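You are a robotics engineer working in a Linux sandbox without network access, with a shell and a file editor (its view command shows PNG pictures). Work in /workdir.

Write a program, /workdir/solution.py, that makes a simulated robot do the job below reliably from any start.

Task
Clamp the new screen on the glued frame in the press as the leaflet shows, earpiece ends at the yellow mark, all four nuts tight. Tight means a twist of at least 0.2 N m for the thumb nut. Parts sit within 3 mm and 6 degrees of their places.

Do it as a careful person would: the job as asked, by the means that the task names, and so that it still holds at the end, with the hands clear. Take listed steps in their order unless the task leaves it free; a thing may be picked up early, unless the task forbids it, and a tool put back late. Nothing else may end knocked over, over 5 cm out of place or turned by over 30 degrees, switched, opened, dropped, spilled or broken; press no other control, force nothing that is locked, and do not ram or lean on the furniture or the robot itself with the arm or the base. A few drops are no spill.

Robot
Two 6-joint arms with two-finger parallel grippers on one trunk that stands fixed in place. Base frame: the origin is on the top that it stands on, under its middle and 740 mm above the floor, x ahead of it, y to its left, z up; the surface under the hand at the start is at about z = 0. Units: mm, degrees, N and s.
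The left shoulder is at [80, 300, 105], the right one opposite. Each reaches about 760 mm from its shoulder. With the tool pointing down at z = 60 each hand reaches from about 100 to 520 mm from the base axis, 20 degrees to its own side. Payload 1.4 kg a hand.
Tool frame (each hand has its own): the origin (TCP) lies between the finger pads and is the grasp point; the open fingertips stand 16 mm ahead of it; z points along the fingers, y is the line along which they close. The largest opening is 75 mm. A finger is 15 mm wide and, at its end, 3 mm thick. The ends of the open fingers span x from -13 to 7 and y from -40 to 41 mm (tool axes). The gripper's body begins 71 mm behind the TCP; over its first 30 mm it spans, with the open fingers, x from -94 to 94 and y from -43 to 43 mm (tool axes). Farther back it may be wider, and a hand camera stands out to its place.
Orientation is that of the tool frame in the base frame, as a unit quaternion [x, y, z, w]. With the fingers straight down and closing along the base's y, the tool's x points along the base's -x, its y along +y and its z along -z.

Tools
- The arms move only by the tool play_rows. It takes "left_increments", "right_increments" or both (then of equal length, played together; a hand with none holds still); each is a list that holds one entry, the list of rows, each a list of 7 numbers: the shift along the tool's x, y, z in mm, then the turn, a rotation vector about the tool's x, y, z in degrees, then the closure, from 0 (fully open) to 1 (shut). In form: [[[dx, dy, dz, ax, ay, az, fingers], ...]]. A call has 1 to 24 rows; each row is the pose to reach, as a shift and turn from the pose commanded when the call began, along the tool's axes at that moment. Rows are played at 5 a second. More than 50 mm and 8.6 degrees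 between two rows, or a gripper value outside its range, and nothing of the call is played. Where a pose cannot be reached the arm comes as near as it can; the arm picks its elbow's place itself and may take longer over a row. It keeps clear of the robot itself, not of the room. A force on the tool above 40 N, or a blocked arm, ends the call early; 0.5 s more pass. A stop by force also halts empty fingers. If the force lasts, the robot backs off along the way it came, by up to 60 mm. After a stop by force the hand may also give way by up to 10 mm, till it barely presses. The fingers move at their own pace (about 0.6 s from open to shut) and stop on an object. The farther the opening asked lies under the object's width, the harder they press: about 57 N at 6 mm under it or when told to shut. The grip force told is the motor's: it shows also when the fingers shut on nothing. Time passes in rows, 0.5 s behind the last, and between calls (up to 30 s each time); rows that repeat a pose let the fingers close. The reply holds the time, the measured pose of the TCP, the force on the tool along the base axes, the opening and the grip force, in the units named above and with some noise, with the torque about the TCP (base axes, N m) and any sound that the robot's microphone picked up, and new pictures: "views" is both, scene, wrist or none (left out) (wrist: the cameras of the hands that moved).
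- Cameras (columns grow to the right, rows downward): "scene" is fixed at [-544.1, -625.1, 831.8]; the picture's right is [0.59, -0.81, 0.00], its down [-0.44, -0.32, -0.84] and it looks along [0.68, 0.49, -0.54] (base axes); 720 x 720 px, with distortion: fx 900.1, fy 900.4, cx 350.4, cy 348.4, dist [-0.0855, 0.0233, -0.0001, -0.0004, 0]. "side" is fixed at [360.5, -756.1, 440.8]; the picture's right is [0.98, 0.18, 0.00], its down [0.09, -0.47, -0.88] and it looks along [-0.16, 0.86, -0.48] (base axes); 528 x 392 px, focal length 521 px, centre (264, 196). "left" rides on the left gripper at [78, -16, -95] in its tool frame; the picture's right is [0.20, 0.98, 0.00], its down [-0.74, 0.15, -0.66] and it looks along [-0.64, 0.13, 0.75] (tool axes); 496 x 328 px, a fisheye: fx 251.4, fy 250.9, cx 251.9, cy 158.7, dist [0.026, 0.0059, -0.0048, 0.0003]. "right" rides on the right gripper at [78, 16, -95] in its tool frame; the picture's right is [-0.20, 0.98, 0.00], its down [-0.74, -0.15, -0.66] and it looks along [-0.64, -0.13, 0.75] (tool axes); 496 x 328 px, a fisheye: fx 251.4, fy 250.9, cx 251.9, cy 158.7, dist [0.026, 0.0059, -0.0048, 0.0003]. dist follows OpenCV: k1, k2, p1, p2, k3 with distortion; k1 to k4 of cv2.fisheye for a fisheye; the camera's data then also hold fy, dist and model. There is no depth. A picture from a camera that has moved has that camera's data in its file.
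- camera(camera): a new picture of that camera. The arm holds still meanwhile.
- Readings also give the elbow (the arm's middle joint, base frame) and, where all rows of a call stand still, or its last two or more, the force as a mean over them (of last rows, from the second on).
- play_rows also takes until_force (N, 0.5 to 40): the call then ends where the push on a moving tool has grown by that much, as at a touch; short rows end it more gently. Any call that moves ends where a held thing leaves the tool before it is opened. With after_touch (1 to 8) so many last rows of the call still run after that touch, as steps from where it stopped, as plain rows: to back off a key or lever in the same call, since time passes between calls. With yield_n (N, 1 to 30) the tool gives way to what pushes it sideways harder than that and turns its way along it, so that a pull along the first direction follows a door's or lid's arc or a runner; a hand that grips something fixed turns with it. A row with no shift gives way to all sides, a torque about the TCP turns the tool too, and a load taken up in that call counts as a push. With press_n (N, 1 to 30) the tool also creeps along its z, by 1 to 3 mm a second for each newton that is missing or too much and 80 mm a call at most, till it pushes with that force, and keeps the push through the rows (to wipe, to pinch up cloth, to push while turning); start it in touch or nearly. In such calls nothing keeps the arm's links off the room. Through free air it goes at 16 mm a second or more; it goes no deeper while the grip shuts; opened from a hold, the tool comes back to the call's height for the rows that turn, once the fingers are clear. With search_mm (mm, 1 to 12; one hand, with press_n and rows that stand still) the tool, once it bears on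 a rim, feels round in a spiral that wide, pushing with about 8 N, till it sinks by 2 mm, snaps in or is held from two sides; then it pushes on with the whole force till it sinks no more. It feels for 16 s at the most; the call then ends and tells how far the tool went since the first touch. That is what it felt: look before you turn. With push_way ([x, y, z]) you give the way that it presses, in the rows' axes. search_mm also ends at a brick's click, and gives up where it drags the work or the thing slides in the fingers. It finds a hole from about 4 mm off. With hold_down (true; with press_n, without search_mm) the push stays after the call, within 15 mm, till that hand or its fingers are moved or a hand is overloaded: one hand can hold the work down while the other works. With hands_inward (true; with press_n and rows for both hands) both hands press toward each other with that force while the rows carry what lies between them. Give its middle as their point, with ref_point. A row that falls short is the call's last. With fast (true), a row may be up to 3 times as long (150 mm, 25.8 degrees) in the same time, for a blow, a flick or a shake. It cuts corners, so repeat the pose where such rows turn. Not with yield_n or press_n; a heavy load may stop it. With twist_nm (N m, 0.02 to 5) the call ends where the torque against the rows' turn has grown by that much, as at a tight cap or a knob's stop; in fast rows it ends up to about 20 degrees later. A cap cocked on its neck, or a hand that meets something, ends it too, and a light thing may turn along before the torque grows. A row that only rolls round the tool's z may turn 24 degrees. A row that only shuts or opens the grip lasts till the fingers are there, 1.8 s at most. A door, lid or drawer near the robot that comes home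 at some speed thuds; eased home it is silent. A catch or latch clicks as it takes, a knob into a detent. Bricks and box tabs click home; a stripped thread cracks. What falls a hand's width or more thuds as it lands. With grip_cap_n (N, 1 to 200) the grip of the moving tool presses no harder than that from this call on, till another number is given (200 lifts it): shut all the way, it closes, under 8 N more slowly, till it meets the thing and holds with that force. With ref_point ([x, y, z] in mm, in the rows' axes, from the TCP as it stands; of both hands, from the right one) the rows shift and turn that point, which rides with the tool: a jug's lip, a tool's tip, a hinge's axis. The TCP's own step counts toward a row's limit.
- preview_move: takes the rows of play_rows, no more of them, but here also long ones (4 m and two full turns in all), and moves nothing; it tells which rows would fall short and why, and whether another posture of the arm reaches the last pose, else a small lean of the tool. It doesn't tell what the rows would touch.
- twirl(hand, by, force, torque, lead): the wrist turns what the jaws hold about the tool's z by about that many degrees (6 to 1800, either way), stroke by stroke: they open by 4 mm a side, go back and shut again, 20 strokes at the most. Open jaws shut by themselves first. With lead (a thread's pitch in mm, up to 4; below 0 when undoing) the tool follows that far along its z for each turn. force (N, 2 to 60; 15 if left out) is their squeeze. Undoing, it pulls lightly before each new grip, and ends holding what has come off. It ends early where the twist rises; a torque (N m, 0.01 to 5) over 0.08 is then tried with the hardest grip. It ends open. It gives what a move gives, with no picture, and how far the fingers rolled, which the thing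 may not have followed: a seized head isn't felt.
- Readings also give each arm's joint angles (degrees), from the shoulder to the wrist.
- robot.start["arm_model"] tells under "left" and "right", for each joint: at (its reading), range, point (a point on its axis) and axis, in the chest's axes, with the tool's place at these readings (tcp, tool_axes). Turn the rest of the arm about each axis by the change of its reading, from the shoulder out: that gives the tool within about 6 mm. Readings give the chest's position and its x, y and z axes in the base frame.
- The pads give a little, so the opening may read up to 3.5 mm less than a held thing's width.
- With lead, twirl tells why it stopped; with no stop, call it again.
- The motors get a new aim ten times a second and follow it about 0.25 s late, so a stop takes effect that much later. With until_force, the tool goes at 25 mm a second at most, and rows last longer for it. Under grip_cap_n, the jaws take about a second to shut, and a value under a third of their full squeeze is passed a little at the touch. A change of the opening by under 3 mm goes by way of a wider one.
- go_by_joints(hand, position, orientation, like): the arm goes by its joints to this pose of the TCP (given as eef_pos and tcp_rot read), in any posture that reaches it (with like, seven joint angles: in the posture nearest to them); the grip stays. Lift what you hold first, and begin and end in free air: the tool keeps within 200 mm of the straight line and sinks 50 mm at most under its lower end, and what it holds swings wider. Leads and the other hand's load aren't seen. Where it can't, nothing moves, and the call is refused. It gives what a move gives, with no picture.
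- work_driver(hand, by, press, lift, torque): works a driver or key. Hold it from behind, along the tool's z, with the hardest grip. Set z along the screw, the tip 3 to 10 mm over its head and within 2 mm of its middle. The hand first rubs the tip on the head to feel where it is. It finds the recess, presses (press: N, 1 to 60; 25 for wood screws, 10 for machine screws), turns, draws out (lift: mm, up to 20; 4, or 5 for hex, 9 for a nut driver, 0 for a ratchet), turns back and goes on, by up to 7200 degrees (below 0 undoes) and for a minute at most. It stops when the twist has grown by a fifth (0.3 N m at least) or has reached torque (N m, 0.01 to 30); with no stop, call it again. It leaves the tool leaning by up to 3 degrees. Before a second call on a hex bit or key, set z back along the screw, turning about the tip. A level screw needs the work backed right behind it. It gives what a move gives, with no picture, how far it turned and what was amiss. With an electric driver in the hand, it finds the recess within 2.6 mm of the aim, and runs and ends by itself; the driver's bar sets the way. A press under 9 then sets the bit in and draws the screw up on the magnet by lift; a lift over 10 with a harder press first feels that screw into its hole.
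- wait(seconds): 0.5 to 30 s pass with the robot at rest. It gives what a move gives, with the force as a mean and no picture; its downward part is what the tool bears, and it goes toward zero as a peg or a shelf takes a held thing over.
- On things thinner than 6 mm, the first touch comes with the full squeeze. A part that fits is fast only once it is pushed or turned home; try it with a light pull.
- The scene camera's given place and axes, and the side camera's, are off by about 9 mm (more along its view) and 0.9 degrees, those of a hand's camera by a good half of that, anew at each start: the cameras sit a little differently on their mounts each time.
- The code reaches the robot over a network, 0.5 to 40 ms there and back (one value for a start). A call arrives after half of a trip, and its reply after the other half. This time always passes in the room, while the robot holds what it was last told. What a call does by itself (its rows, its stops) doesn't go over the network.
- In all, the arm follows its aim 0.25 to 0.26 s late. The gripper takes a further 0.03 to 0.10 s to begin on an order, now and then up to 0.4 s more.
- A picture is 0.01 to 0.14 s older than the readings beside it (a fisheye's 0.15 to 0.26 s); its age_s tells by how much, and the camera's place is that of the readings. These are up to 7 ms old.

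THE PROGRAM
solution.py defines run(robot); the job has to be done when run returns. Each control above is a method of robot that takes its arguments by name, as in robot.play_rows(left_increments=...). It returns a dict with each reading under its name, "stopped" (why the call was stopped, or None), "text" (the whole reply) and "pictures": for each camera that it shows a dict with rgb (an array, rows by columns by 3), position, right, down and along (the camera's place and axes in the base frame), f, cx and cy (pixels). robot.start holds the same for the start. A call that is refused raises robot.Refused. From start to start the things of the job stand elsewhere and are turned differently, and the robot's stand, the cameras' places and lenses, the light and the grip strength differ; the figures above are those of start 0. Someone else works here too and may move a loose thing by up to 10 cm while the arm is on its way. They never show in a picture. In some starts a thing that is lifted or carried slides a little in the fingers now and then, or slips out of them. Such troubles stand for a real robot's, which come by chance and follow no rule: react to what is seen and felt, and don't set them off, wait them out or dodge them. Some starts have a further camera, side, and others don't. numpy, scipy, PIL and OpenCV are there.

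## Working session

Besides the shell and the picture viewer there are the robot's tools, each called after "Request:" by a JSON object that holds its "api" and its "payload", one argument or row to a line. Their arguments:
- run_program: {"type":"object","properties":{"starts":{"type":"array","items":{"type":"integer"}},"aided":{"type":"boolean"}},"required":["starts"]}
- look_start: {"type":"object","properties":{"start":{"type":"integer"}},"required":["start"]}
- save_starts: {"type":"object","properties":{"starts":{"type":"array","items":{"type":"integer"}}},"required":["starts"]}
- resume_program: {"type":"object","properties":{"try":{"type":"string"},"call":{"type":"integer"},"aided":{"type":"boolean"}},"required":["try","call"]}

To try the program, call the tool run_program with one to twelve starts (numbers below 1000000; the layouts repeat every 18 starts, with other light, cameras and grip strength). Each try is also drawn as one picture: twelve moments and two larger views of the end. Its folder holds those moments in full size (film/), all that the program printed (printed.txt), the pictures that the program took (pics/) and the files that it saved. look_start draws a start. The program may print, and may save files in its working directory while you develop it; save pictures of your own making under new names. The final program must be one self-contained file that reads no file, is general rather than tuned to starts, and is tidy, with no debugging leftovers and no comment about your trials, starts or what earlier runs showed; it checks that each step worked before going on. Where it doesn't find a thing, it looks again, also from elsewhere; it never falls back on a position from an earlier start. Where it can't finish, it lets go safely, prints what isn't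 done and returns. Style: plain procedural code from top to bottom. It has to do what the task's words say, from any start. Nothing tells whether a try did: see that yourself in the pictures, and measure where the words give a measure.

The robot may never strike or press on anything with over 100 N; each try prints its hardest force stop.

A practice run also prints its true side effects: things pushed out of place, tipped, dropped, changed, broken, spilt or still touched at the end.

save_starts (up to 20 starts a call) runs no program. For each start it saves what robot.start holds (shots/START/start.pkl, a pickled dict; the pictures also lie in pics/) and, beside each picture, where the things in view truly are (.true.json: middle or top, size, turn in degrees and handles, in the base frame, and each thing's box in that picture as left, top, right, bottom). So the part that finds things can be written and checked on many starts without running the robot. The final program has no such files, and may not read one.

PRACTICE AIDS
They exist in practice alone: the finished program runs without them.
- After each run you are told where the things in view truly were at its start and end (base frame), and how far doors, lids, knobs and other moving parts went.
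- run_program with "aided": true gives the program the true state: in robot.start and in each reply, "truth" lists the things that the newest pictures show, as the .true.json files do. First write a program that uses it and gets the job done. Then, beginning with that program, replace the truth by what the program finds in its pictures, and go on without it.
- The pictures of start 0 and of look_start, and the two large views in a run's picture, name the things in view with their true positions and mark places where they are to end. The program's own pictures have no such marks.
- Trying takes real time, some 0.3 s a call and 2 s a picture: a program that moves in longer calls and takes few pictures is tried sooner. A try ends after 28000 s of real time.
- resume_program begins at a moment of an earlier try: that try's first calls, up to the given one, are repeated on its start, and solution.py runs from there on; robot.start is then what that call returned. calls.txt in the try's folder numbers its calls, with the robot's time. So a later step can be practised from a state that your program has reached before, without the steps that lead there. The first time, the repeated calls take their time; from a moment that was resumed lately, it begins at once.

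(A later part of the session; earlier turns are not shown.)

```bash
cd /workdir && cat src/e_planning.py src/g_nuts.py
```

```text
# ---------------------------------------------------------------- room for the gripper

# A finger at depths along the tool's z: its back edge (x) and its thickness. Its front face is at x = 5.5.
FINGER_DEPTH = np.array([-62, -51, -47, -38, -21, -12, 0, 16.0])
FINGER_BACK = np.array([-98, -98, -80, -60, -40, -31, -20, -6.0])
FINGER_THICKNESS = np.array([26, 24.5, 22, 18, 11, 7.7, 5.7, 3.0])
MARGINS = (1.5, 4, 8)
HOVER = 45.0


def gripper_points(opening, arm):
    """Points on the gripper, its camera and its wrist, in tool axes."""
    points = []
    for depth in (16, 12, 7, 1, -5, -12, -19, -26, -33, -40, -46, -51, -62):
        back, thick = np.interp(depth, FINGER_DEPTH, FINGER_BACK), np.interp(depth, FINGER_DEPTH, FINGER_THICKNESS)
        for x in np.linspace(back, 5.5, int((5.5 - back) / 7) + 2):
            across = np.linspace(0, thick, int(thick / 7) + 2) if x in (back, 5.5) else (0, thick)
            points += [(x, side * (opening / 2 + y), depth) for y in across for side in (-1, 1)]
    points += [(x, y, z) for x in np.linspace(-98, 5, 9) for y in np.linspace(-56, 56, 9) for z in (-64, -100)]
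    camera = apply(arm.mount, np.stack(np.meshgrid(*[[-13, 0, 13]] * 3), -1).reshape(-1, 3))
    stalk = np.linspace(arm.mount[:3, 3] + [0, 0, 2], [-15, 0, -108], 12)
    wrist = np.vstack([ring(radius, depth, (-44, 0), 12) for radius, depth in ((35, -125), (60, -150), (70, -200))])
    return np.vstack([points, camera, stalk, wrist])


def foot_of(arm):
    return twist(arm.error[10:16]) @ arm.base @ shift(60, 300 * arm.side, 0)


def obstacle_maps(without=None):
    """Heights of all that stands in the way but one part, widened by each of the margins."""
    heights = table_map(without)
    for rise in range(0, 320, 8):
        edge = apply(TABLE.leaflet, [[-4, -212, rise], [-4, 212, rise]])
        raise_map(heights, np.vstack([edge, edge + [150, 0, 0]]), edge[0, 2] + 7)
    for arm in ARMS:
        raise_map(heights, apply(foot_of(arm), ring(32, 140)))
        raise_map(heights, apply(foot_of(arm), ring(62, 400, (-105, -300 * arm.side))))
    return [widened(heights, margin) for margin in MARGINS]


def crowding(poses, points, maps):
    """0 where the points have room all round, more where they have less, infinite where they would touch."""
    placed = apply(poses, points)
    remoteness = ramp(np.linalg.norm(points - [0, 0, 10], axis=1), 15, 90)
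    cost = np.zeros(len(poses))
    for heights, margin, price in zip(maps, MARGINS, (np.inf, 2.0, 0.7)):
        cost[np.any(placed[..., 2] < height_at(heights, placed) + 2 * margin * remoteness, axis=1)] += price
    return cost


def elbow_room(arm, joints, opening):
    """How much nearer the robot would let a gripper come to the arms' feet, the upper arms and the camera pole."""
    balls = np.array([[x, side * (opening / 2 + y), z, radius] for x, y, z, radius in ((-6, -3, -9, 46), (-12, 1, -62, 58)) for side in (-1, 1)]
                     + [[81, -19 * arm.side, -117, 44], [-59, 0, -74, 76], [-44, 0, -225, 60]])
    placed = apply(forward(arm, joints), balls[:, :3])
    gaps = [np.linalg.norm(np.maximum(np.abs(placed - [60, y, 0]) - [13, 84, 46], 0), axis=2) for y in (-300, 300)]
    shoulder = shift(60, 300 * arm.side, 0) @ turn('z', joints[:, 0]) @ shift(20, 0, 105) @ turn('y', joints[:, 1])
    for rod, length, radius in ((shoulder, UPPER_ARM, 20), (shift(74, -314 * arm.side, 105), UPPER_ARM, 20),
                                (shift(31, 0, 0) @ turn('y', -0.46), 450, 12)):
        local = apply(inverse(rod), placed)
        gaps.append(np.linalg.norm(local - np.clip(local[..., 2:], 0, length) * UP, axis=2) - radius)
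    return (np.min(gaps, 0) - balls[:, 3]).min(1)


def pose_costs(arm, poses, opening, maps, rise):
    """How awkward it is for an arm to come straight down by rise to each of these poses; infinite where it cannot."""
    joints, above, points = joints_for(arm, poses), joints_for(arm, shift(rise * UP) @ poses), gripper_points(opening, arm)
    room = np.minimum(joint_room(joints), joint_room(above) + 1)
    elbow = np.minimum(elbow_room(arm, joints, opening), elbow_room(arm, above, opening))
    cost = np.where((room > 1.5) & (elbow > -8), 4 * ramp(-room, -10, -1) ** 2, np.inf)
    cost += np.interp(elbow, (-8, 0, 6, 16), (20, 8, 2.5, 0))
    cost += ramp(np.linalg.norm(poses[:, :2, 3] - foot_of(arm)[:2, 3], axis=1), 350, 650) * 1.5
    for pose, price in arm.shunned:
        cost += price * np.exp(-(((poses - pose) / [0.3, 0.3, 0.3, 30]) ** 2).sum((1, 2)))
    usable = np.isfinite(cost)
    cost[usable] += crowding(poses[usable], points, maps)
    usable = np.isfinite(cost)
    sight = apply(poses[usable], np.linspace([[8, y, 8] for y in (-6, 0, 6)], [arm.mount[:3, 3]] * 3, 35).reshape(-1, 3))
    cost[usable] += 1.5 * np.any(sight[..., 2] < height_at(maps[0], sight), 1)
    return cost


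# ---------------------------------------------------------------- choosing a grasp

FINGER_FACE = np.array([(x, 0, z) for z in np.arange(16, -12, -1.0)
                        for x in np.arange(5.5, np.interp(z, FINGER_DEPTH, FINGER_BACK), -1.0)])
TILTS = (-34, -27, -20, -10, 0, 7, 14, 21, 28, 35, 40, 44, 48, 51)
TIP_HEIGHT = {PEG: 4.0, PAD: 1.0, FRAME: 0.5, SCREEN: -1.0, NUT: -1.0}   # of the fingertips over a part's underside, if not 2 mm
ENTRY = {PEG: 10, PAD: 24, FRAME: 18, SCREEN: 13, PLATE: 9, BAR: 26, SPACER: 16, NUT: 7}   # way from first touch to seat
HELD_BIAS = {PEG: 0.8, PLATE: 1.2, SPACER: 0.5, NUT: 0.8}   # a held part is so much nearer to the camera than it looks


def pinch(yaw, tilt, half, tip):
    """Tool pose, from a body's middle, with the fingertips at a height over its underside and the pads centred on it."""
    face = apply(pointing(yaw, tilt), FINGER_FACE)
    lowest = face[:, 2].min()
    middle = face[face[:, 2] < lowest + min(2 * half - tip, 12)].mean(0)
    return shift(-middle[0], -middle[1], tip - half - lowest) @ pointing(yaw, tilt)


def turns_of(kind):
    """The turns about its z that leave a part looking the same."""
    return turn('z', np.radians(np.arange(0, 360, 10 if kind.round else 180 if kind.symmetric else 360)))


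def upright(kind, pose):
    """The same pose, described with the part's z up where its two faces are alike."""
    return pose @ turn('y', np.pi) if pose[2, 2] < 0 and kind in (SPACER, BAR) else pose


def top_grasps(kind, pose):
    """Grasps on a part that stands on its foot or leans."""
    poses, ways = pose @ turns_of(kind), []
    offsets = (0,) if kind.round else (0, -8, 8, -16, 16, -24, 24) if kind is BAR else (0, -7, 7, -14, 14)
    rolls = (0,) if kind.round or pose[2, 2] > 0.998 else (0, -5, 5, -10, 10)
    for yaw, tilt, lift in product((0,) if kind.round else (90,) if kind.symmetric else (90, -90), TILTS, (0, 1.5, 3.5)):
        tip = TIP_HEIGHT.get(kind, 2.0) + lift
        grasp = pinch(yaw, tilt, kind.half, tip)
        ways += [(poses, turn('y', np.radians(roll)) @ shift(0, offset, 0) @ grasp,
                  ((tilt - 8) / 25) ** 2 + (offset / 18) ** 2 + 0.7 * lift + abs(roll) / 5, roll == 0)
                 for offset, roll in product(offsets, rolls)
                 if tip + kind.width / 2 * np.radians(abs(roll)) < 2 * kind.half - 2.5]
    return ways


def side_grasps(kind, pose):
    """Grasps on a round part that leans or lies on its side: the fingers close across it and lean along its axis."""
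    heading, lean, ways = np.degrees(np.arctan2(pose[1, 2], pose[0, 2])), np.arccos(pose[2, 2]), []
    level = shift(pose[:3, 3]) @ turn('z', np.radians(heading)) @ turn('y', lean)
    height = pose[2, 3] - apply(pose, kind.solid)[:, 2].min()
    # Which face is to be its top, and how near to that it is held; askew only so far that the jaws turn it back.
    holds = [(0, 0)] + [(0, 4.5)] * (kind is PEG) + [(np.pi, 0)] * (kind is SPACER)
    skews = [skew for skew in (0, -18, 18, -36, 36)
             if abs(np.sin(np.radians(skew))) * np.sin(lean) < 0.8 * kind.half / np.hypot(kind.half, kind.width / 2)]
    for (face, up), yaw, tilt, skew in product(holds, (0, 180), TILTS, skews):
        lying = level @ turn('y', face) @ turn('z', np.radians(yaw))
        tool = shift(pose[:3, 3] + up * pose[:3, 2]) @ pinch(heading + yaw + skew, tilt, height, max(1.5, height - 8))
        ways.append((lying[None], inverse(lying) @ tool, 1 + abs(skew) / 9 + up / 10 + 2 * (lean < 1), skew == 0))
    return ways


def grasps(part):
    """Ways to take a part, as (its possible poses, the tool's pose in the part's frame, a price, whether it is square).

    A grasp that is not square to the part is only good for bringing it to a spare place.
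    """
    kind, pose = part.kind, upright(part.kind, part.pose)
    ways = top_grasps(kind, pose) if pose[2, 2] > 0.5 or not kind.round else []
    return ways + side_grasps(kind, pose) if kind.round and pose[2, 2] < 0.9 else ways


def squared(kind, pose):
    """How a part that lay at this pose in the tool's frame lies once the jaws have lined it up."""
    across = pose[:3, :3].T @ [0, 1, 0]
    aim = unit(across * ([1, 1, 0] if kind.round else [1, 0, 0]))
    lined_up = pose @ twist([0, 0, 0, *np.cross(aim, across)])
    return shift(0, -lined_up[1, 3], 0) @ lined_up


def seat_costs(arm, kind, seats, grasp, maps):
    return pose_costs(arm, shift(1.5 * UP) @ seats @ grasp, kind.width + 7, maps, ENTRY[kind] + 16)


def best_seat(arm, kind, grasp, maps):
    """The cheapest place in the press for a part in this grasp, as (cost, goal, the part's pose there)."""
    goals = free_goals(kind)
    seats = np.array(goals)[:, None] @ turns_of(kind)
    costs = seat_costs(arm, kind, seats.reshape(-1, 4, 4), grasp, maps).reshape(len(goals), -1)
    if kind is NUT:   # it has to be turned clockwise from there
        costs = costs + sum(0.2 * np.isinf(np.roll(costs, steps, 1)) for steps in range(1, 16))
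    best = np.unravel_index(np.argmin(costs), costs.shape)
    return costs[best], goals[best[0]], seats[best]


def cheapest(plans):
    return min((plan for plan in plans if plan and np.isfinite(plan.cost)), key=lambda plan: plan.cost, default=None)


def plan_pick(part, arms, maps, onward, direct):
    """The cheapest way to take a part, or None; onward(arm, grasp) is the cost of bringing it where it is to go."""
    ways, plans, best = [way for way in grasps(part) if way[3] or not direct], [], None
    tools, ends = np.vstack([way[0] @ way[1] for way in ways]), np.cumsum([len(way[0]) for way in ways])
    for arm in arms:
        detours = np.minimum(np.abs(joints_for(arm, shift(HOVER * UP) @ tools) - arm.joints).max(1), 0.4)
        for opening, narrow in ((min(75, part.kind.width + 20), False), (part.kind.width + 10, True)):
            costs = np.split(pose_costs(arm, tools, opening, maps, 20) + 2 * detours + 3 * narrow, ends[:-1])
            plans += [Record(arm=arm, part=part, pose=poses[np.argmin(cost)], grasp=grasp, opening=opening,
                             direct=direct, cost=price + 0.7 * cost.min())
                      for (poses, grasp, price, square), cost in zip(ways, costs)
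                      if np.isfinite(cost.min()) and (square or not narrow)]
    for plan in sorted(plans, key=lambda plan: plan.cost):
        if best and plan.cost >= best.cost:
            break
        plan.cost += onward(plan.arm, inverse(squared(part.kind, inverse(plan.grasp))))
        best = cheapest([best, plan])
    return best


def plan_direct(part, arms, maps):
    return plan_pick(part, arms, maps, lambda arm, grasp: best_seat(arm, part.kind, grasp, maps)[0], True)


def spare_places(kind, maps):
    """Poses in which a part would lie with room around it, each with the cost of taking it on to the press."""
    grid = np.stack(np.meshgrid(np.arange(-240, 121, 10), np.arange(-330, 331, 10)), -1).reshape(-1, 2)
    clearance = sum(cv2.distanceTransform((maps[0] == level).astype(np.uint8), cv2.DIST_L2, 5) for level in (0, MAT_TOP))
    attitudes = [turn('z', heading) for heading in np.radians([0] if kind.round else [0, 45, 90, 135])]
    if kind is PEG:
        attitudes += [turn('z', heading) @ turn('y', np.pi / 2) for heading in np.radians([135, 180, 225])]
    places = []
    for attitude in attitudes:
        spine = apply(attitude, np.outer(np.linspace(-0.5, 0.5, 12), [0, kind.length - kind.width, 0]))[:, :2]
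        room = height_at(clearance, grid[:, None] + spine).min(1) - kind.width / 2
        merit = np.where(room > 16, np.minimum(room, 45) - 0.1 * np.linalg.norm(grid - [-120, 0], axis=1), -np.inf)
        for _ in range(8 if len(attitudes) == 1 else 4):
            if np.isfinite(merit.max()):
                spot = grid[np.argmax(merit)]
                merit[np.linalg.norm(grid - spot, axis=1) < 80] = -np.inf
                pose = shift(*spot, height_at(maps[0], spot) - apply(attitude, kind.solid)[:, 2].min()) @ attitude
                onward = plan_direct(Record(kind=kind, pose=pose), ARMS, maps)
                places += [(pose, onward.cost)] if onward else []
    return places


def best_rest(arm, kind, grasp, maps, places):
    """The cheapest spare place for a part in this grasp, as (cost, the part's pose there).

    A spacer or nut may be let go leaning, since it then drops onto its foot.
    """
    poses, prices = [], []
    for lean in (0, -15, 15, -30, 30, -42, 42) if kind is SPACER else (0, -10, 10) if kind is NUT else (0,):
        leaning = twist([0, 0, 0, *np.radians(lean) * grasp[:3, 1]])
        leaning = shift(0, 0, -apply(leaning, kind.solid)[:, 2].min() - kind.foot) @ leaning
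        for pose, onward in places:
            poses += list(pose @ (turns_of(kind) if kind.round else turn('z', np.array([0, np.pi]))) @ leaning)
            prices += [onward + abs(lean) / 15] * (len(poses) - len(prices))
    if not poses:
        return np.inf, None
    cost = prices + 0.7 * pose_costs(arm, np.array(poses) @ grasp, kind.width + 12, maps, 20)
    return cost.min(), poses[np.argmin(cost)]


def plan_move(part, arms):
    """Take a part straight to the press or, where that is awkward, first to a spare place. None if neither can be done."""
    maps = obstacle_maps(part)
    direct = plan_direct(part, arms, maps)
    worth = 10 if part.kind is PEG else 4   # a peg that is set down may topple or roll
    if direct and direct.cost < worth + 3.5:
        return direct
    places = spare_places(part.kind, maps)
    relay = plan_pick(part, arms, maps, lambda arm, grasp: worth + best_rest(arm, part.kind, grasp, maps, places)[0], False)
    return cheapest([direct, relay])


def plan_shove(part):
    """The cheapest way to push a part, with the side of the shut fingers, to where it can be taken; or None."""
    kind, maps, floor, middle, plans = part.kind, obstacle_maps(part), floor_map(), part.pose[:3, 3], []
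    rim = sample_line(outline(solid(part), middle + 1e4 * UP), 3)[0]
    attitudes = np.array([turn('y', np.radians(lean)) @ pointing(yaw, tilt)
                          for lean, yaw, tilt in product((-10, 0, 10, 20), (90, -90), (-20, 0, 20, 40))])
    tips = apply(attitudes, gripper_points(0, ARMS[0])[:60])
    lowest = tips[..., 2].min(1)
    pushing = np.where(tips[..., 2:] < lowest[:, None, None] + 10, tips, np.nan)
    attitudes = shift(-np.column_stack([np.nanmax(pushing[..., 0], 1), np.nanmean(pushing[..., 1], 1), lowest])) @ attitudes
    for angle, length in product(np.radians(np.arange(0, 360, 45 if kind.round else 90)), (25, 50, 75)):
        course = turn('z', heading_of(part.pose) + angle)
        way = course[:3, 0]
        under = height_at(maps[0], rim + np.outer(np.arange(0, length + 15, 3), way)[:, None])
        if under.max() > under[0].max():
            continue
        behind = middle + (((rim - middle) @ way).min() - 8) * way
        starts = shift(*behind[:2], height_at(maps[2], behind) + 2) @ course @ attitudes
        ends = shift((8 + length) * way) @ starts
        costs = np.array([pose_costs(arm, starts, 0, maps, 20) + pose_costs(arm, ends, 0, maps, 20) for arm in ARMS])
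        side, best = np.unravel_index(np.argmin(costs), costs.shape)
        pose = resting_poses(kind, (middle + length * way)[:2], heading_of(part.pose), floor)[0][0]
        onward = np.isfinite(costs.min()) and plan_direct(Record(kind=kind, pose=pose), ARMS, maps)
        if onward:
            plans.append(Record(arm=ARMS[side], part=part, start=starts[best], way=(8 + length) * way, pose=pose,
                                cost=12 + length / 50 + costs.min() / 2 + onward.cost))
    return cheapest(plans)


# ---------------------------------------------------------------- the nuts

NUT_TRAVEL = 5.6     # turns, and mm, from where a nut takes its thread to where it meets the spacer
NUT_OPENING = 42.0
TIGHT = 0.45         # N m as read; of this the wrist's own friction is about 0.1
WRIST_STIFFNESS = 8.0   # N m for each radian that the command runs ahead of a tight nut


def swing(robot, arm, middle, grasp, start, end, **options):
    """Turn the tool about the vertical through a point, from one heading to another."""
    line = joints_for(arm, shift(middle) @ turn('z', np.linspace(start, end, int(abs(end - start) / 0.13) + 2)) @ grasp)
    return play(robot, arm, line[1:] + arm.droop + FRICTION_LAG * np.tanh(np.diff(line, axis=0) / 0.002), **options)


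def stroke_costs(arm, middle, grasp, headings, maps):
    poses = shift(middle) @ turn('z', headings) @ grasp
    return np.where(joint_room(joints_for(arm, poses)) > 3, pose_costs(arm, poses, NUT_OPENING, maps, 20), np.inf)


def thread_on(robot, arm, seat):
    """Turn the held nut, resting on the tip of its stud, on to the thread, and try it with a light pull."""
    grasp, middle, start = inverse(in_hand(arm.held)), seat[:3, 3], heading_of(seat)
    headings = start - np.radians(np.arange(0, 240, 4))
    blocked = np.append(stroke_costs(arm, middle + 4 * UP, grasp, headings, obstacle_maps()) > 14, True)
    end = headings[np.argmax(blocked[1:])]
    nut, arm.held = arm.held, None   # should the arm stop now, the nut is to stay on its stud
    swing(robot, arm, middle + UP, grasp, start, end)
    height = (tool_pose(arm) @ in_hand(nut))[2, 3]
    line, lead = line_to(arm, shift(*middle[:2], height + 6) @ turn('z', end) @ grasp, 2.0)
    play(robot, arm, line + lead)
    arm.held, nut.turns = nut, (start - end) / (2 * np.pi)
    note('  threaded', np.degrees(start - end), height, held_pose(arm)[2, 3] - height, arm.force, arm.opening)  #D
    if held_pose(arm)[2, 3] < height + 1.6 and height < middle[2] + NUT_TRAVEL:
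        return True
    if slide(robot, arm, shift(middle + 13 * UP) @ turn('z', end) @ grasp, 3.0)[2] > 5:
        return True
    swing(robot, arm, middle + 13 * UP, grasp, end, start)
    return False


def plan_strokes(nut):
    """The arm, the grasp and the first and last heading of the longest stroke that can be made on a nut."""
    maps, middle, strokes = obstacle_maps(nut), nut.pose[:3, 3], []
    for arm, tilt in product(ARMS, (8, 15, 22, 29, 36)):
        grasp, outward = pinch(0, tilt, NUT.half, -3), middle - foot_of(arm)[:3, 3]
        headings = np.arctan2(outward[1], outward[0]) + np.radians(np.arange(180, -181, -4))
        usable = stroke_costs(arm, middle, grasp, headings, maps) < 7
        for run in np.split(np.arange(len(headings)), np.flatnonzero(np.diff(usable)) + 1):
            if usable[run[0]] and len(run) > 8:
                at_hand = np.abs(arm.command - mirrored(arm, PARKED)).max() > 0.01
                strokes.append((len(run) + 15 * at_hand - abs(tilt - 15) / 3, arm, grasp, *headings[run[[0, -1]]]))
    if not strokes:
        raise Setback('neither hand can turn one of the nuts')
    return max(strokes, key=lambda stroke: stroke[0])[1:]


def screw(robot, arm, middle, grasp, start, end):
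    """Turn a gripped nut clockwise toward a heading: briskly while it runs free, else in small steps till it is tight.

    Gives the heading that was reached, and whether the nut is tight.
    """
    heading, torque, free_steps = start, 0.0, 0
    while heading > end + 0.01 and torque < TIGHT:
        if free_steps >= 2:
            stopped = swing(robot, arm, middle, grasp, heading, end, twist_nm=0.12, may_stop=True)['stopped']
            turned = heading_of(turn('z', -(heading + end) / 2) @ tool_pose(arm) @ inverse(grasp))
            heading, torque, free_steps = (heading + end) / 2 + turned if stopped else end, 0.0, 0
        else:
            step = np.clip((TIGHT + 0.15 - torque) / WRIST_STIFFNESS, 0.025, 0.06)
            swing(robot, arm, middle, grasp, heading, heading - step)
            heading, torque = heading - step, arm.torque[2]
            free_steps = free_steps + 1 if torque < 0.17 else 0
        note('    screw', np.degrees(start - heading), arm.torque[2], np.degrees(arm.command - arm.joints)[5], arm.force, arm.opening)  #D
    return heading, torque >= TIGHT


def run_down(robot, nut, turns):
    """Turn a nut, stroke by stroke, till it has made so many turns in all or is tight. Tells whether it is tight."""
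    def middle():
        return nut.pose[:3, 3] + max(0, NUT_TRAVEL - nut.turns) * UP

    arm, grasp, start, end = plan_strokes(nut)
    note('nut', arm.name, nut.pose[:2, 3], nut.turns, turns, np.degrees(start - end), np.degrees(np.arccos(-grasp[2, 2])))  #D
    if not hover(robot, arm, shift(middle()) @ turn('z', start) @ grasp, closure_for(NUT_OPENING)):
        raise Setback('the hand cannot get at one of the nuts')
    observe(robot, arm)
    while True:
        slide(robot, arm, shift(middle()) @ turn('z', start) @ grasp)
        set_jaws(robot, arm, 0)
        if not grips(arm, NUT):
            TABLE.placed.remove(nut)
            raise Setback('one of the nuts is not on its stud')
        heading, tight = screw(robot, arm, middle(), grasp, start, max(end, start - 2 * np.pi * max(turns - nut.turns, 0.04)))
        nut.turns += (start - heading) / (2 * np.pi)
        set_jaws(robot, arm, NUT_OPENING)
        if tight or nut.turns > turns - 0.1:
            withdraw(robot, arm, 30)
            return tight
        swing(robot, arm, middle(), grasp, heading, start)


def tighten(robot):
    """One round over the nuts, crosswise, so that the bars come down evenly. Tells whether all were tight as found."""
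    nuts = [part for goal in NUT.goals for part in TABLE.placed if part.pose is goal]
    turns = max(NUT_TRAVEL - 0.6, min(nut.turns for nut in nuts) + 0.6)
    before = [nut.turns for nut in nuts]
    tight = [run_down(robot, nut, turns) for nut in nuts]
    note('round', tight, np.array([nut.turns for nut in nuts]))  #D
    return all(tight) and max(nut.turns - earlier for nut, earlier in zip(nuts, before)) < 10 / 360
```

```bash
cd /workdir && cat src/h_job.py src/c_motion.py src/y_debug.py src/z_main.py
```

```text
# ---------------------------------------------------------------- the job

SURVEY = [(45, 0, 95, 80, 10, -50), (35, 5, 95, 75, 20, -65), (25, 10, 90, 75, 25, -60), (20, -5, 100, 70, 0, -55),
          (-5, 15, 85, 75, 30, -80), (-5, 0, 95, 75, 20, -90), (-20, -5, 100, 75, 5, -95), (-10, 5, 90, 65, 0, 20),
          (-40, 15, 75, 70, 0, 0), (-70, 5, 95, 80, -20, 70)]
READY = (10, 5, 90, 65, 0, 0)


def survey_postures(arm, round_number):
    """Where an arm looks from; each round a little differently."""
    change = np.array([7, 2, -4, 0, 8, 15]) * np.sin(round_number * np.array([2.0, 1.1, 1.1, 0, 4.0, 5.0]))
    return [mirrored(arm, posture + change) for posture in SURVEY]


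def prepare(robot):
    """Calibrate the hand cameras and the arms, and find the press, the leaflet and the parts."""
    take_readings(robot.start)
    views = []
    for arm in ARMS:
        restart_rows(robot, arm, mirrored(arm, READY))
        glide(robot, arm, backward(arm, shift(380, 400 * arm.side, 260) @ pointing(25 * arm.side, 60)))
        fingers = [look(robot, arm)]
        set_jaws(robot, arm, 25)
        arm.mount = calibrate_mount(arm, fingers + [look(robot, arm)]).pose
        for round_number in range(3):
            own = []
            for posture in survey_postures(arm, round_number):
                glide(robot, arm, posture, closure=0)
                own.append(look(robot, arm))
            glide(robot, arm, mirrored(arm, READY), mirrored(arm, PARKED))
            if calibrate_arm(arm, own):
                break
        else:
            raise Setback('the press is not to be seen')
        views += own
    find_leaflet(views)
    find_parts(views)


def next_kind():
    """The first kind of part, in the order of the leaflet, that is not all in the press; None if there is none."""
    return next((kind for kind in KINDS if free_goals(kind)), None)


def survey(robot, round_number):
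    """Look the whole table over again, and the press for parts that went in after all."""
    views, kind = [], next_kind()
    park(robot, ARMS)
    for arm in ARMS:
        for posture in survey_postures(arm, round_number):
            glide(robot, arm, posture, closure=0)
            views.append(observe(robot, arm))
            views[-1].heights = None
        glide(robot, arm, mirrored(arm, READY), mirrored(arm, PARKED))
    for goal in free_goals(kind) if kind else []:
        if sits_at(kind, goal, views_of(goal[:3, 3], views, 3)):
            TABLE.placed.append(Record(kind=kind, pose=goal, turns=0.0))
    find_parts(views)


def choose(parts):
    """The plan for the part to be moved next. One that lies on its side goes first, while it has the choice of places."""
    lying = cheapest(plan_move(part, ARMS) for part in parts if abs(part.pose[2, 2]) < 0.5)
    if lying and lying.cost < 24:
        return lying
    first = cheapest(plan_direct(part, ARMS, obstacle_maps(part)) for part in parts)
    return plan_move(first.part, ARMS) if first else cheapest(plan_move(part, ARMS) for part in parts)


def install(robot, kind):
    """Move one part of this kind a step nearer to its place: into the press, or to where it is easier to take."""
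    parts = [part for part in TABLE.loose if part.kind is kind]
    plan = choose(parts)
    if not plan:
        for part in parts:
            inspect(robot, part)
        plan = choose(parts)
    push = cheapest(plan_shove(part) for part in parts) if not plan or plan.cost > 20 else None
    if push and cheapest([plan, push]) is push:
        note('shove', kind.name, push.arm.name, push.part.pose[:3, 3], push.way, push.cost)  #D
        return shove(robot, push)
    if not plan:
        TABLE.mistaken += parts
        raise Setback(f'no {kind.name} is within reach' if parts else f'no {kind.name} is to be seen')
    note(kind.name, plan.arm.name, plan.pose[:3, 3], plan.pose[2, 2], plan.direct, plan.cost)  #D
    plan = take(robot, plan)
    if plan:
        (place if plan.direct else set_down)(robot, plan.arm)


def free_hands(robot):
    """Lift the hands out of the work, set down what they still hold, and park them."""
    for arm in ARMS:
        if np.abs(arm.command - mirrored(arm, PARKED)).max() < 0.01:
            continue
        if not (arm.held and grips(arm, arm.held.kind)):
            arm.held, arm.droop = None, np.zeros(6)
            set_jaws(robot, arm, arm.opening + 8)
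        withdraw(robot, arm)
        if arm.held:
            observe(robot, arm)
            set_down(robot, arm)
        park(robot, [arm])


def assemble(robot):
    """Work through the leaflet; after each setback free the hands and look afresh. Tells whether all is done."""
    steps, setbacks, upset, rounds = [], [], False, 0
    while steps.count(len(TABLE.placed)) < 40 and setbacks.count(len(TABLE.placed)) < 7 and rounds < 10:
        steps.append(len(TABLE.placed))
        checkpoint(robot)  #D
        kind = next_kind()
        try:
            if upset:
                free_hands(robot)
                if kind:
                    survey(robot, len(setbacks))
                upset = False
            elif kind:
                install(robot, kind)
            elif tighten(robot):
                return True
            else:
                rounds += 1
        except (Setback, robot.Refused) as problem:
            print(f'Setback: {problem}.')
            note('SETBACK', problem)  #D
            setbacks.append(len(TABLE.placed))
            upset = True
    return False


# ---------------------------------------------------------------- moving

ARMS = [new_arm('left', 1), new_arm('right', -1)]


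def take_readings(reply):
    for arm in ARMS:
        pose = shift(reply[arm.name + '_eef_pos'])
        pose[:3, :3] = Rotation.from_quat(reply[arm.name + '_tcp_rot']).as_matrix()
        arm.joints = backward(arm, pose)
        arm.opening = reply[arm.name + '_gripper_width']
        arm.force = np.array(reply[arm.name + '_ft_force'], float)
        arm.torque = np.array(reply[arm.name + '_ft_torque'], float)
    arm.time = reply['t']  #D
    return reply


def restart_rows(robot, arm, joints):
    """Go to these joint angles by an absolute move, so that the pose from which rows count is known."""
    joints = np.clip(joints, JOINT_LOW + 0.02, JOINT_HIGH - 0.02)
    pose = forward(arm, joints)
    take_readings(robot.go_by_joints(hand=arm.name, position=pose[:3, 3].tolist(),
                                     orientation=Rotation.from_matrix(pose[:3, :3]).as_quat().tolist()))
    arm.command = joints


def rows_for(arm, postures):
    steps = step_between(forward(arm, arm.command), forward(arm, postures))
    return np.column_stack([steps[:, :3], np.degrees(steps[:, 3:]), np.full(len(steps), arm.closure)])


def within_reach(robot, arm, postures):
    """Whether the robot finds that the arm can go through these postures."""
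    rows = rows_for(arm, postures)
    for earlier, turning in zip(rows[:, 3:6], rows[1:, 3:6]):   # a preview wants a turn to count on beyond 180 degrees
        if np.linalg.norm(turning - earlier) > 180:
            turning -= 360 * unit(turning)
    text = robot.preview_move(**{arm.name + '_increments': [rows.tolist()]})['text']
    if 'fall short' in text: note('  preview', text[11:150].replace('would fall short', '').replace('(1 is at the shoulder)', ''))  #D
    return 'fall short' not in text


def play(robot, arm, postures, closure=None, may_stop=False, **options):
    """Command these postures, as a rule one a row, and give the reply. Raises Setback where the robot stops early."""
    postures = np.clip(postures, JOINT_LOW + 0.005, JOINT_HIGH - 0.005)
    postures = np.vstack([between(arm, start, end, 49) for start, end in zip([arm.command, *postures], postures)])
    if closure is not None:
        arm.closure = closure
    for first in range(0, len(postures), 24):
        rows = rows_for(arm, postures[first:first + 24])
        reply = take_readings(robot.play_rows(**{arm.name + '_increments': [rows.tolist()]}, **options))
        arm.command = postures[first:first + 24][-1]
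        log('play', h=arm.name, cmd=arm.command, q=arm.joints, F=arm.force, M=arm.torque, w=arm.opening, t=reply['t'], text=reply['text'], truth=reply.get('truth'), T=true_pose(arm, arm.joints))  #D
        if reply['stopped'] or 'out of reach' in reply['text']:
            note('  stop:', reply['stopped'], [l[:170] for l in reply['text'].splitlines() if 'reach' in l or 'sound' in l or 'hear' in l])  #D
            arm.command = arm.joints
            with suppress(robot.Refused):
                restart_rows(robot, arm, arm.joints + arm.droop)
            if may_stop and reply['stopped']:
                break
            shun(arm, true_pose(arm, postures[-1]), 2)
            raise Setback(f"the {arm.name} arm did not get through: {reply['stopped'] or 'out of reach'}")
    return reply


def shun(arm, pose, price):
    """Make the planning avoid this pose of an arm's tool, and those like it."""
    arm.shunned.append((pose, price))


def between(arm, start, end, stride):
    """Postures that lead from one posture to another in rows of at most stride mm, with an easy start and end."""
    for count in range(1, 200):
        share = np.arange(count + 1) / count
        postures = start + (end - start) * (share - 0.6 * np.sin(2 * np.pi * share) / (2 * np.pi))[:, None]
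        poses = forward(arm, postures)
        steps = step_between(poses[:-1], poses[1:])
        if np.linalg.norm(steps[:, :3], axis=1).max() < stride and np.linalg.norm(steps[:, 3:], axis=1).max() < 0.142:
            return postures[1:]


def glide(robot, arm, *stations, stride=40.0, closure=None):
    """Move through these postures by the joints."""
    legs = [between(arm, start, end, stride) for start, end in zip((arm.command,) + stations, stations)]
    play(robot, arm, np.vstack(legs), closure)


def look(robot, arm):
    """A picture from the arm's camera, taken at rest."""
    picture = play(robot, arm, [arm.command], views='wrist')['pictures'][arm.name]
    log('pic', h=arm.name, q=arm.joints, w=arm.opening, pic={k: v for k, v in picture.items() if k != 'rgb'}, cam=true_pose(arm, arm.joints) @ arm.mount, mount=arm.mount, balance=arm.balance, held=arm.held and (arm.held.kind.name, arm.held.pose), state=snapshot(), sig=picture['rgb'][100, 100:140].copy())  #D
    return make_view(arm, picture)


def mirrored(arm, degrees):
    """A posture of the left arm, or its mirror image for the right one."""
    return np.radians(degrees) * [arm.side, 1, 1, 1, arm.side, arm.side]
def snapshot():  #D
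    part = lambda p: p and (KINDS.index(p.kind), p.pose, {k: v for k, v in p.__dict__.items() if k in ('turns', 'origin')})  #D
    return dict(arms=[dict(a.__dict__, held=part(a.held), sights=list(a.sights), shunned=list(a.shunned)) for a in ARMS], leaflet=TABLE.leaflet, loose=[part(p) for p in TABLE.loose], placed=[part(p) for p in TABLE.placed])  #D
def restore(s):  #D
    part = lambda p: p and Record(kind=KINDS[p[0]], pose=next((g for g in KINDS[p[0]].goals if np.allclose(g, p[1], atol=2.1) and np.allclose(g[:3, :3], p[1][:3, :3])), p[1]), **(p[2] if len(p) > 2 else {}))  #D
    for a, d in zip(ARMS, s['arms']): a.__dict__.update(d); a.held = part(a.held); a.sights = list(a.sights); a.shunned = [s for s in a.shunned if s[0].ndim == 2]  #D
    TABLE.leaflet, TABLE.loose, TABLE.placed = s['leaflet'], [part(p) for p in s['loose']], [part(p) for p in s['placed']]  #D
class Counted:  #D
    def __init__(self, robot): self.robot, self.start, self.Refused, self.calls, self.t = robot, robot.start, robot.Refused, 0, 0  #D
    def __getattr__(self, name):  #D
        def call(**k):  #D
            r = getattr(self.robot, name)(**k); self.calls += 1; self.t = r.get('t', self.t); return r  #D
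        return call  #D
def checkpoint(robot):  #D
    pickle.dump(snapshot(), open(f'state_{robot.calls}.pkl', 'wb')); note('== call', robot.calls, 't', robot.t, time.strftime('%T'), 'cpu', round(time.process_time()))  #D
    if robot.t > globals().get('LIMIT', 1e9) or len(TABLE.placed) >= globals().get('MOST', 99): raise SystemExit  #D


def run(robot):
    robot = Counted(robot); log('start', truth=robot.start.get('truth'))  #D
    try:
        if 'STATE' in globals(): restore(STATE); take_readings(robot.start); return assemble(robot)  #D
        prepare(robot)
    except (Setback, robot.Refused) as problem:
        print(f'Nothing is done: {problem}.')
        return
    done = assemble(robot)
    for _ in range(3):
        with suppress(Setback, robot.Refused):
            free_hands(robot)
    missing = [f'{len(free_goals(kind))} x {kind.name}' for kind in KINDS if free_goals(kind)]
    if missing:
        print(f"Not in the press: {', '.join(missing)}.")
    print('The screen is clamped and all four nuts are tight.' if done else 'The nuts are not all tight.')
```

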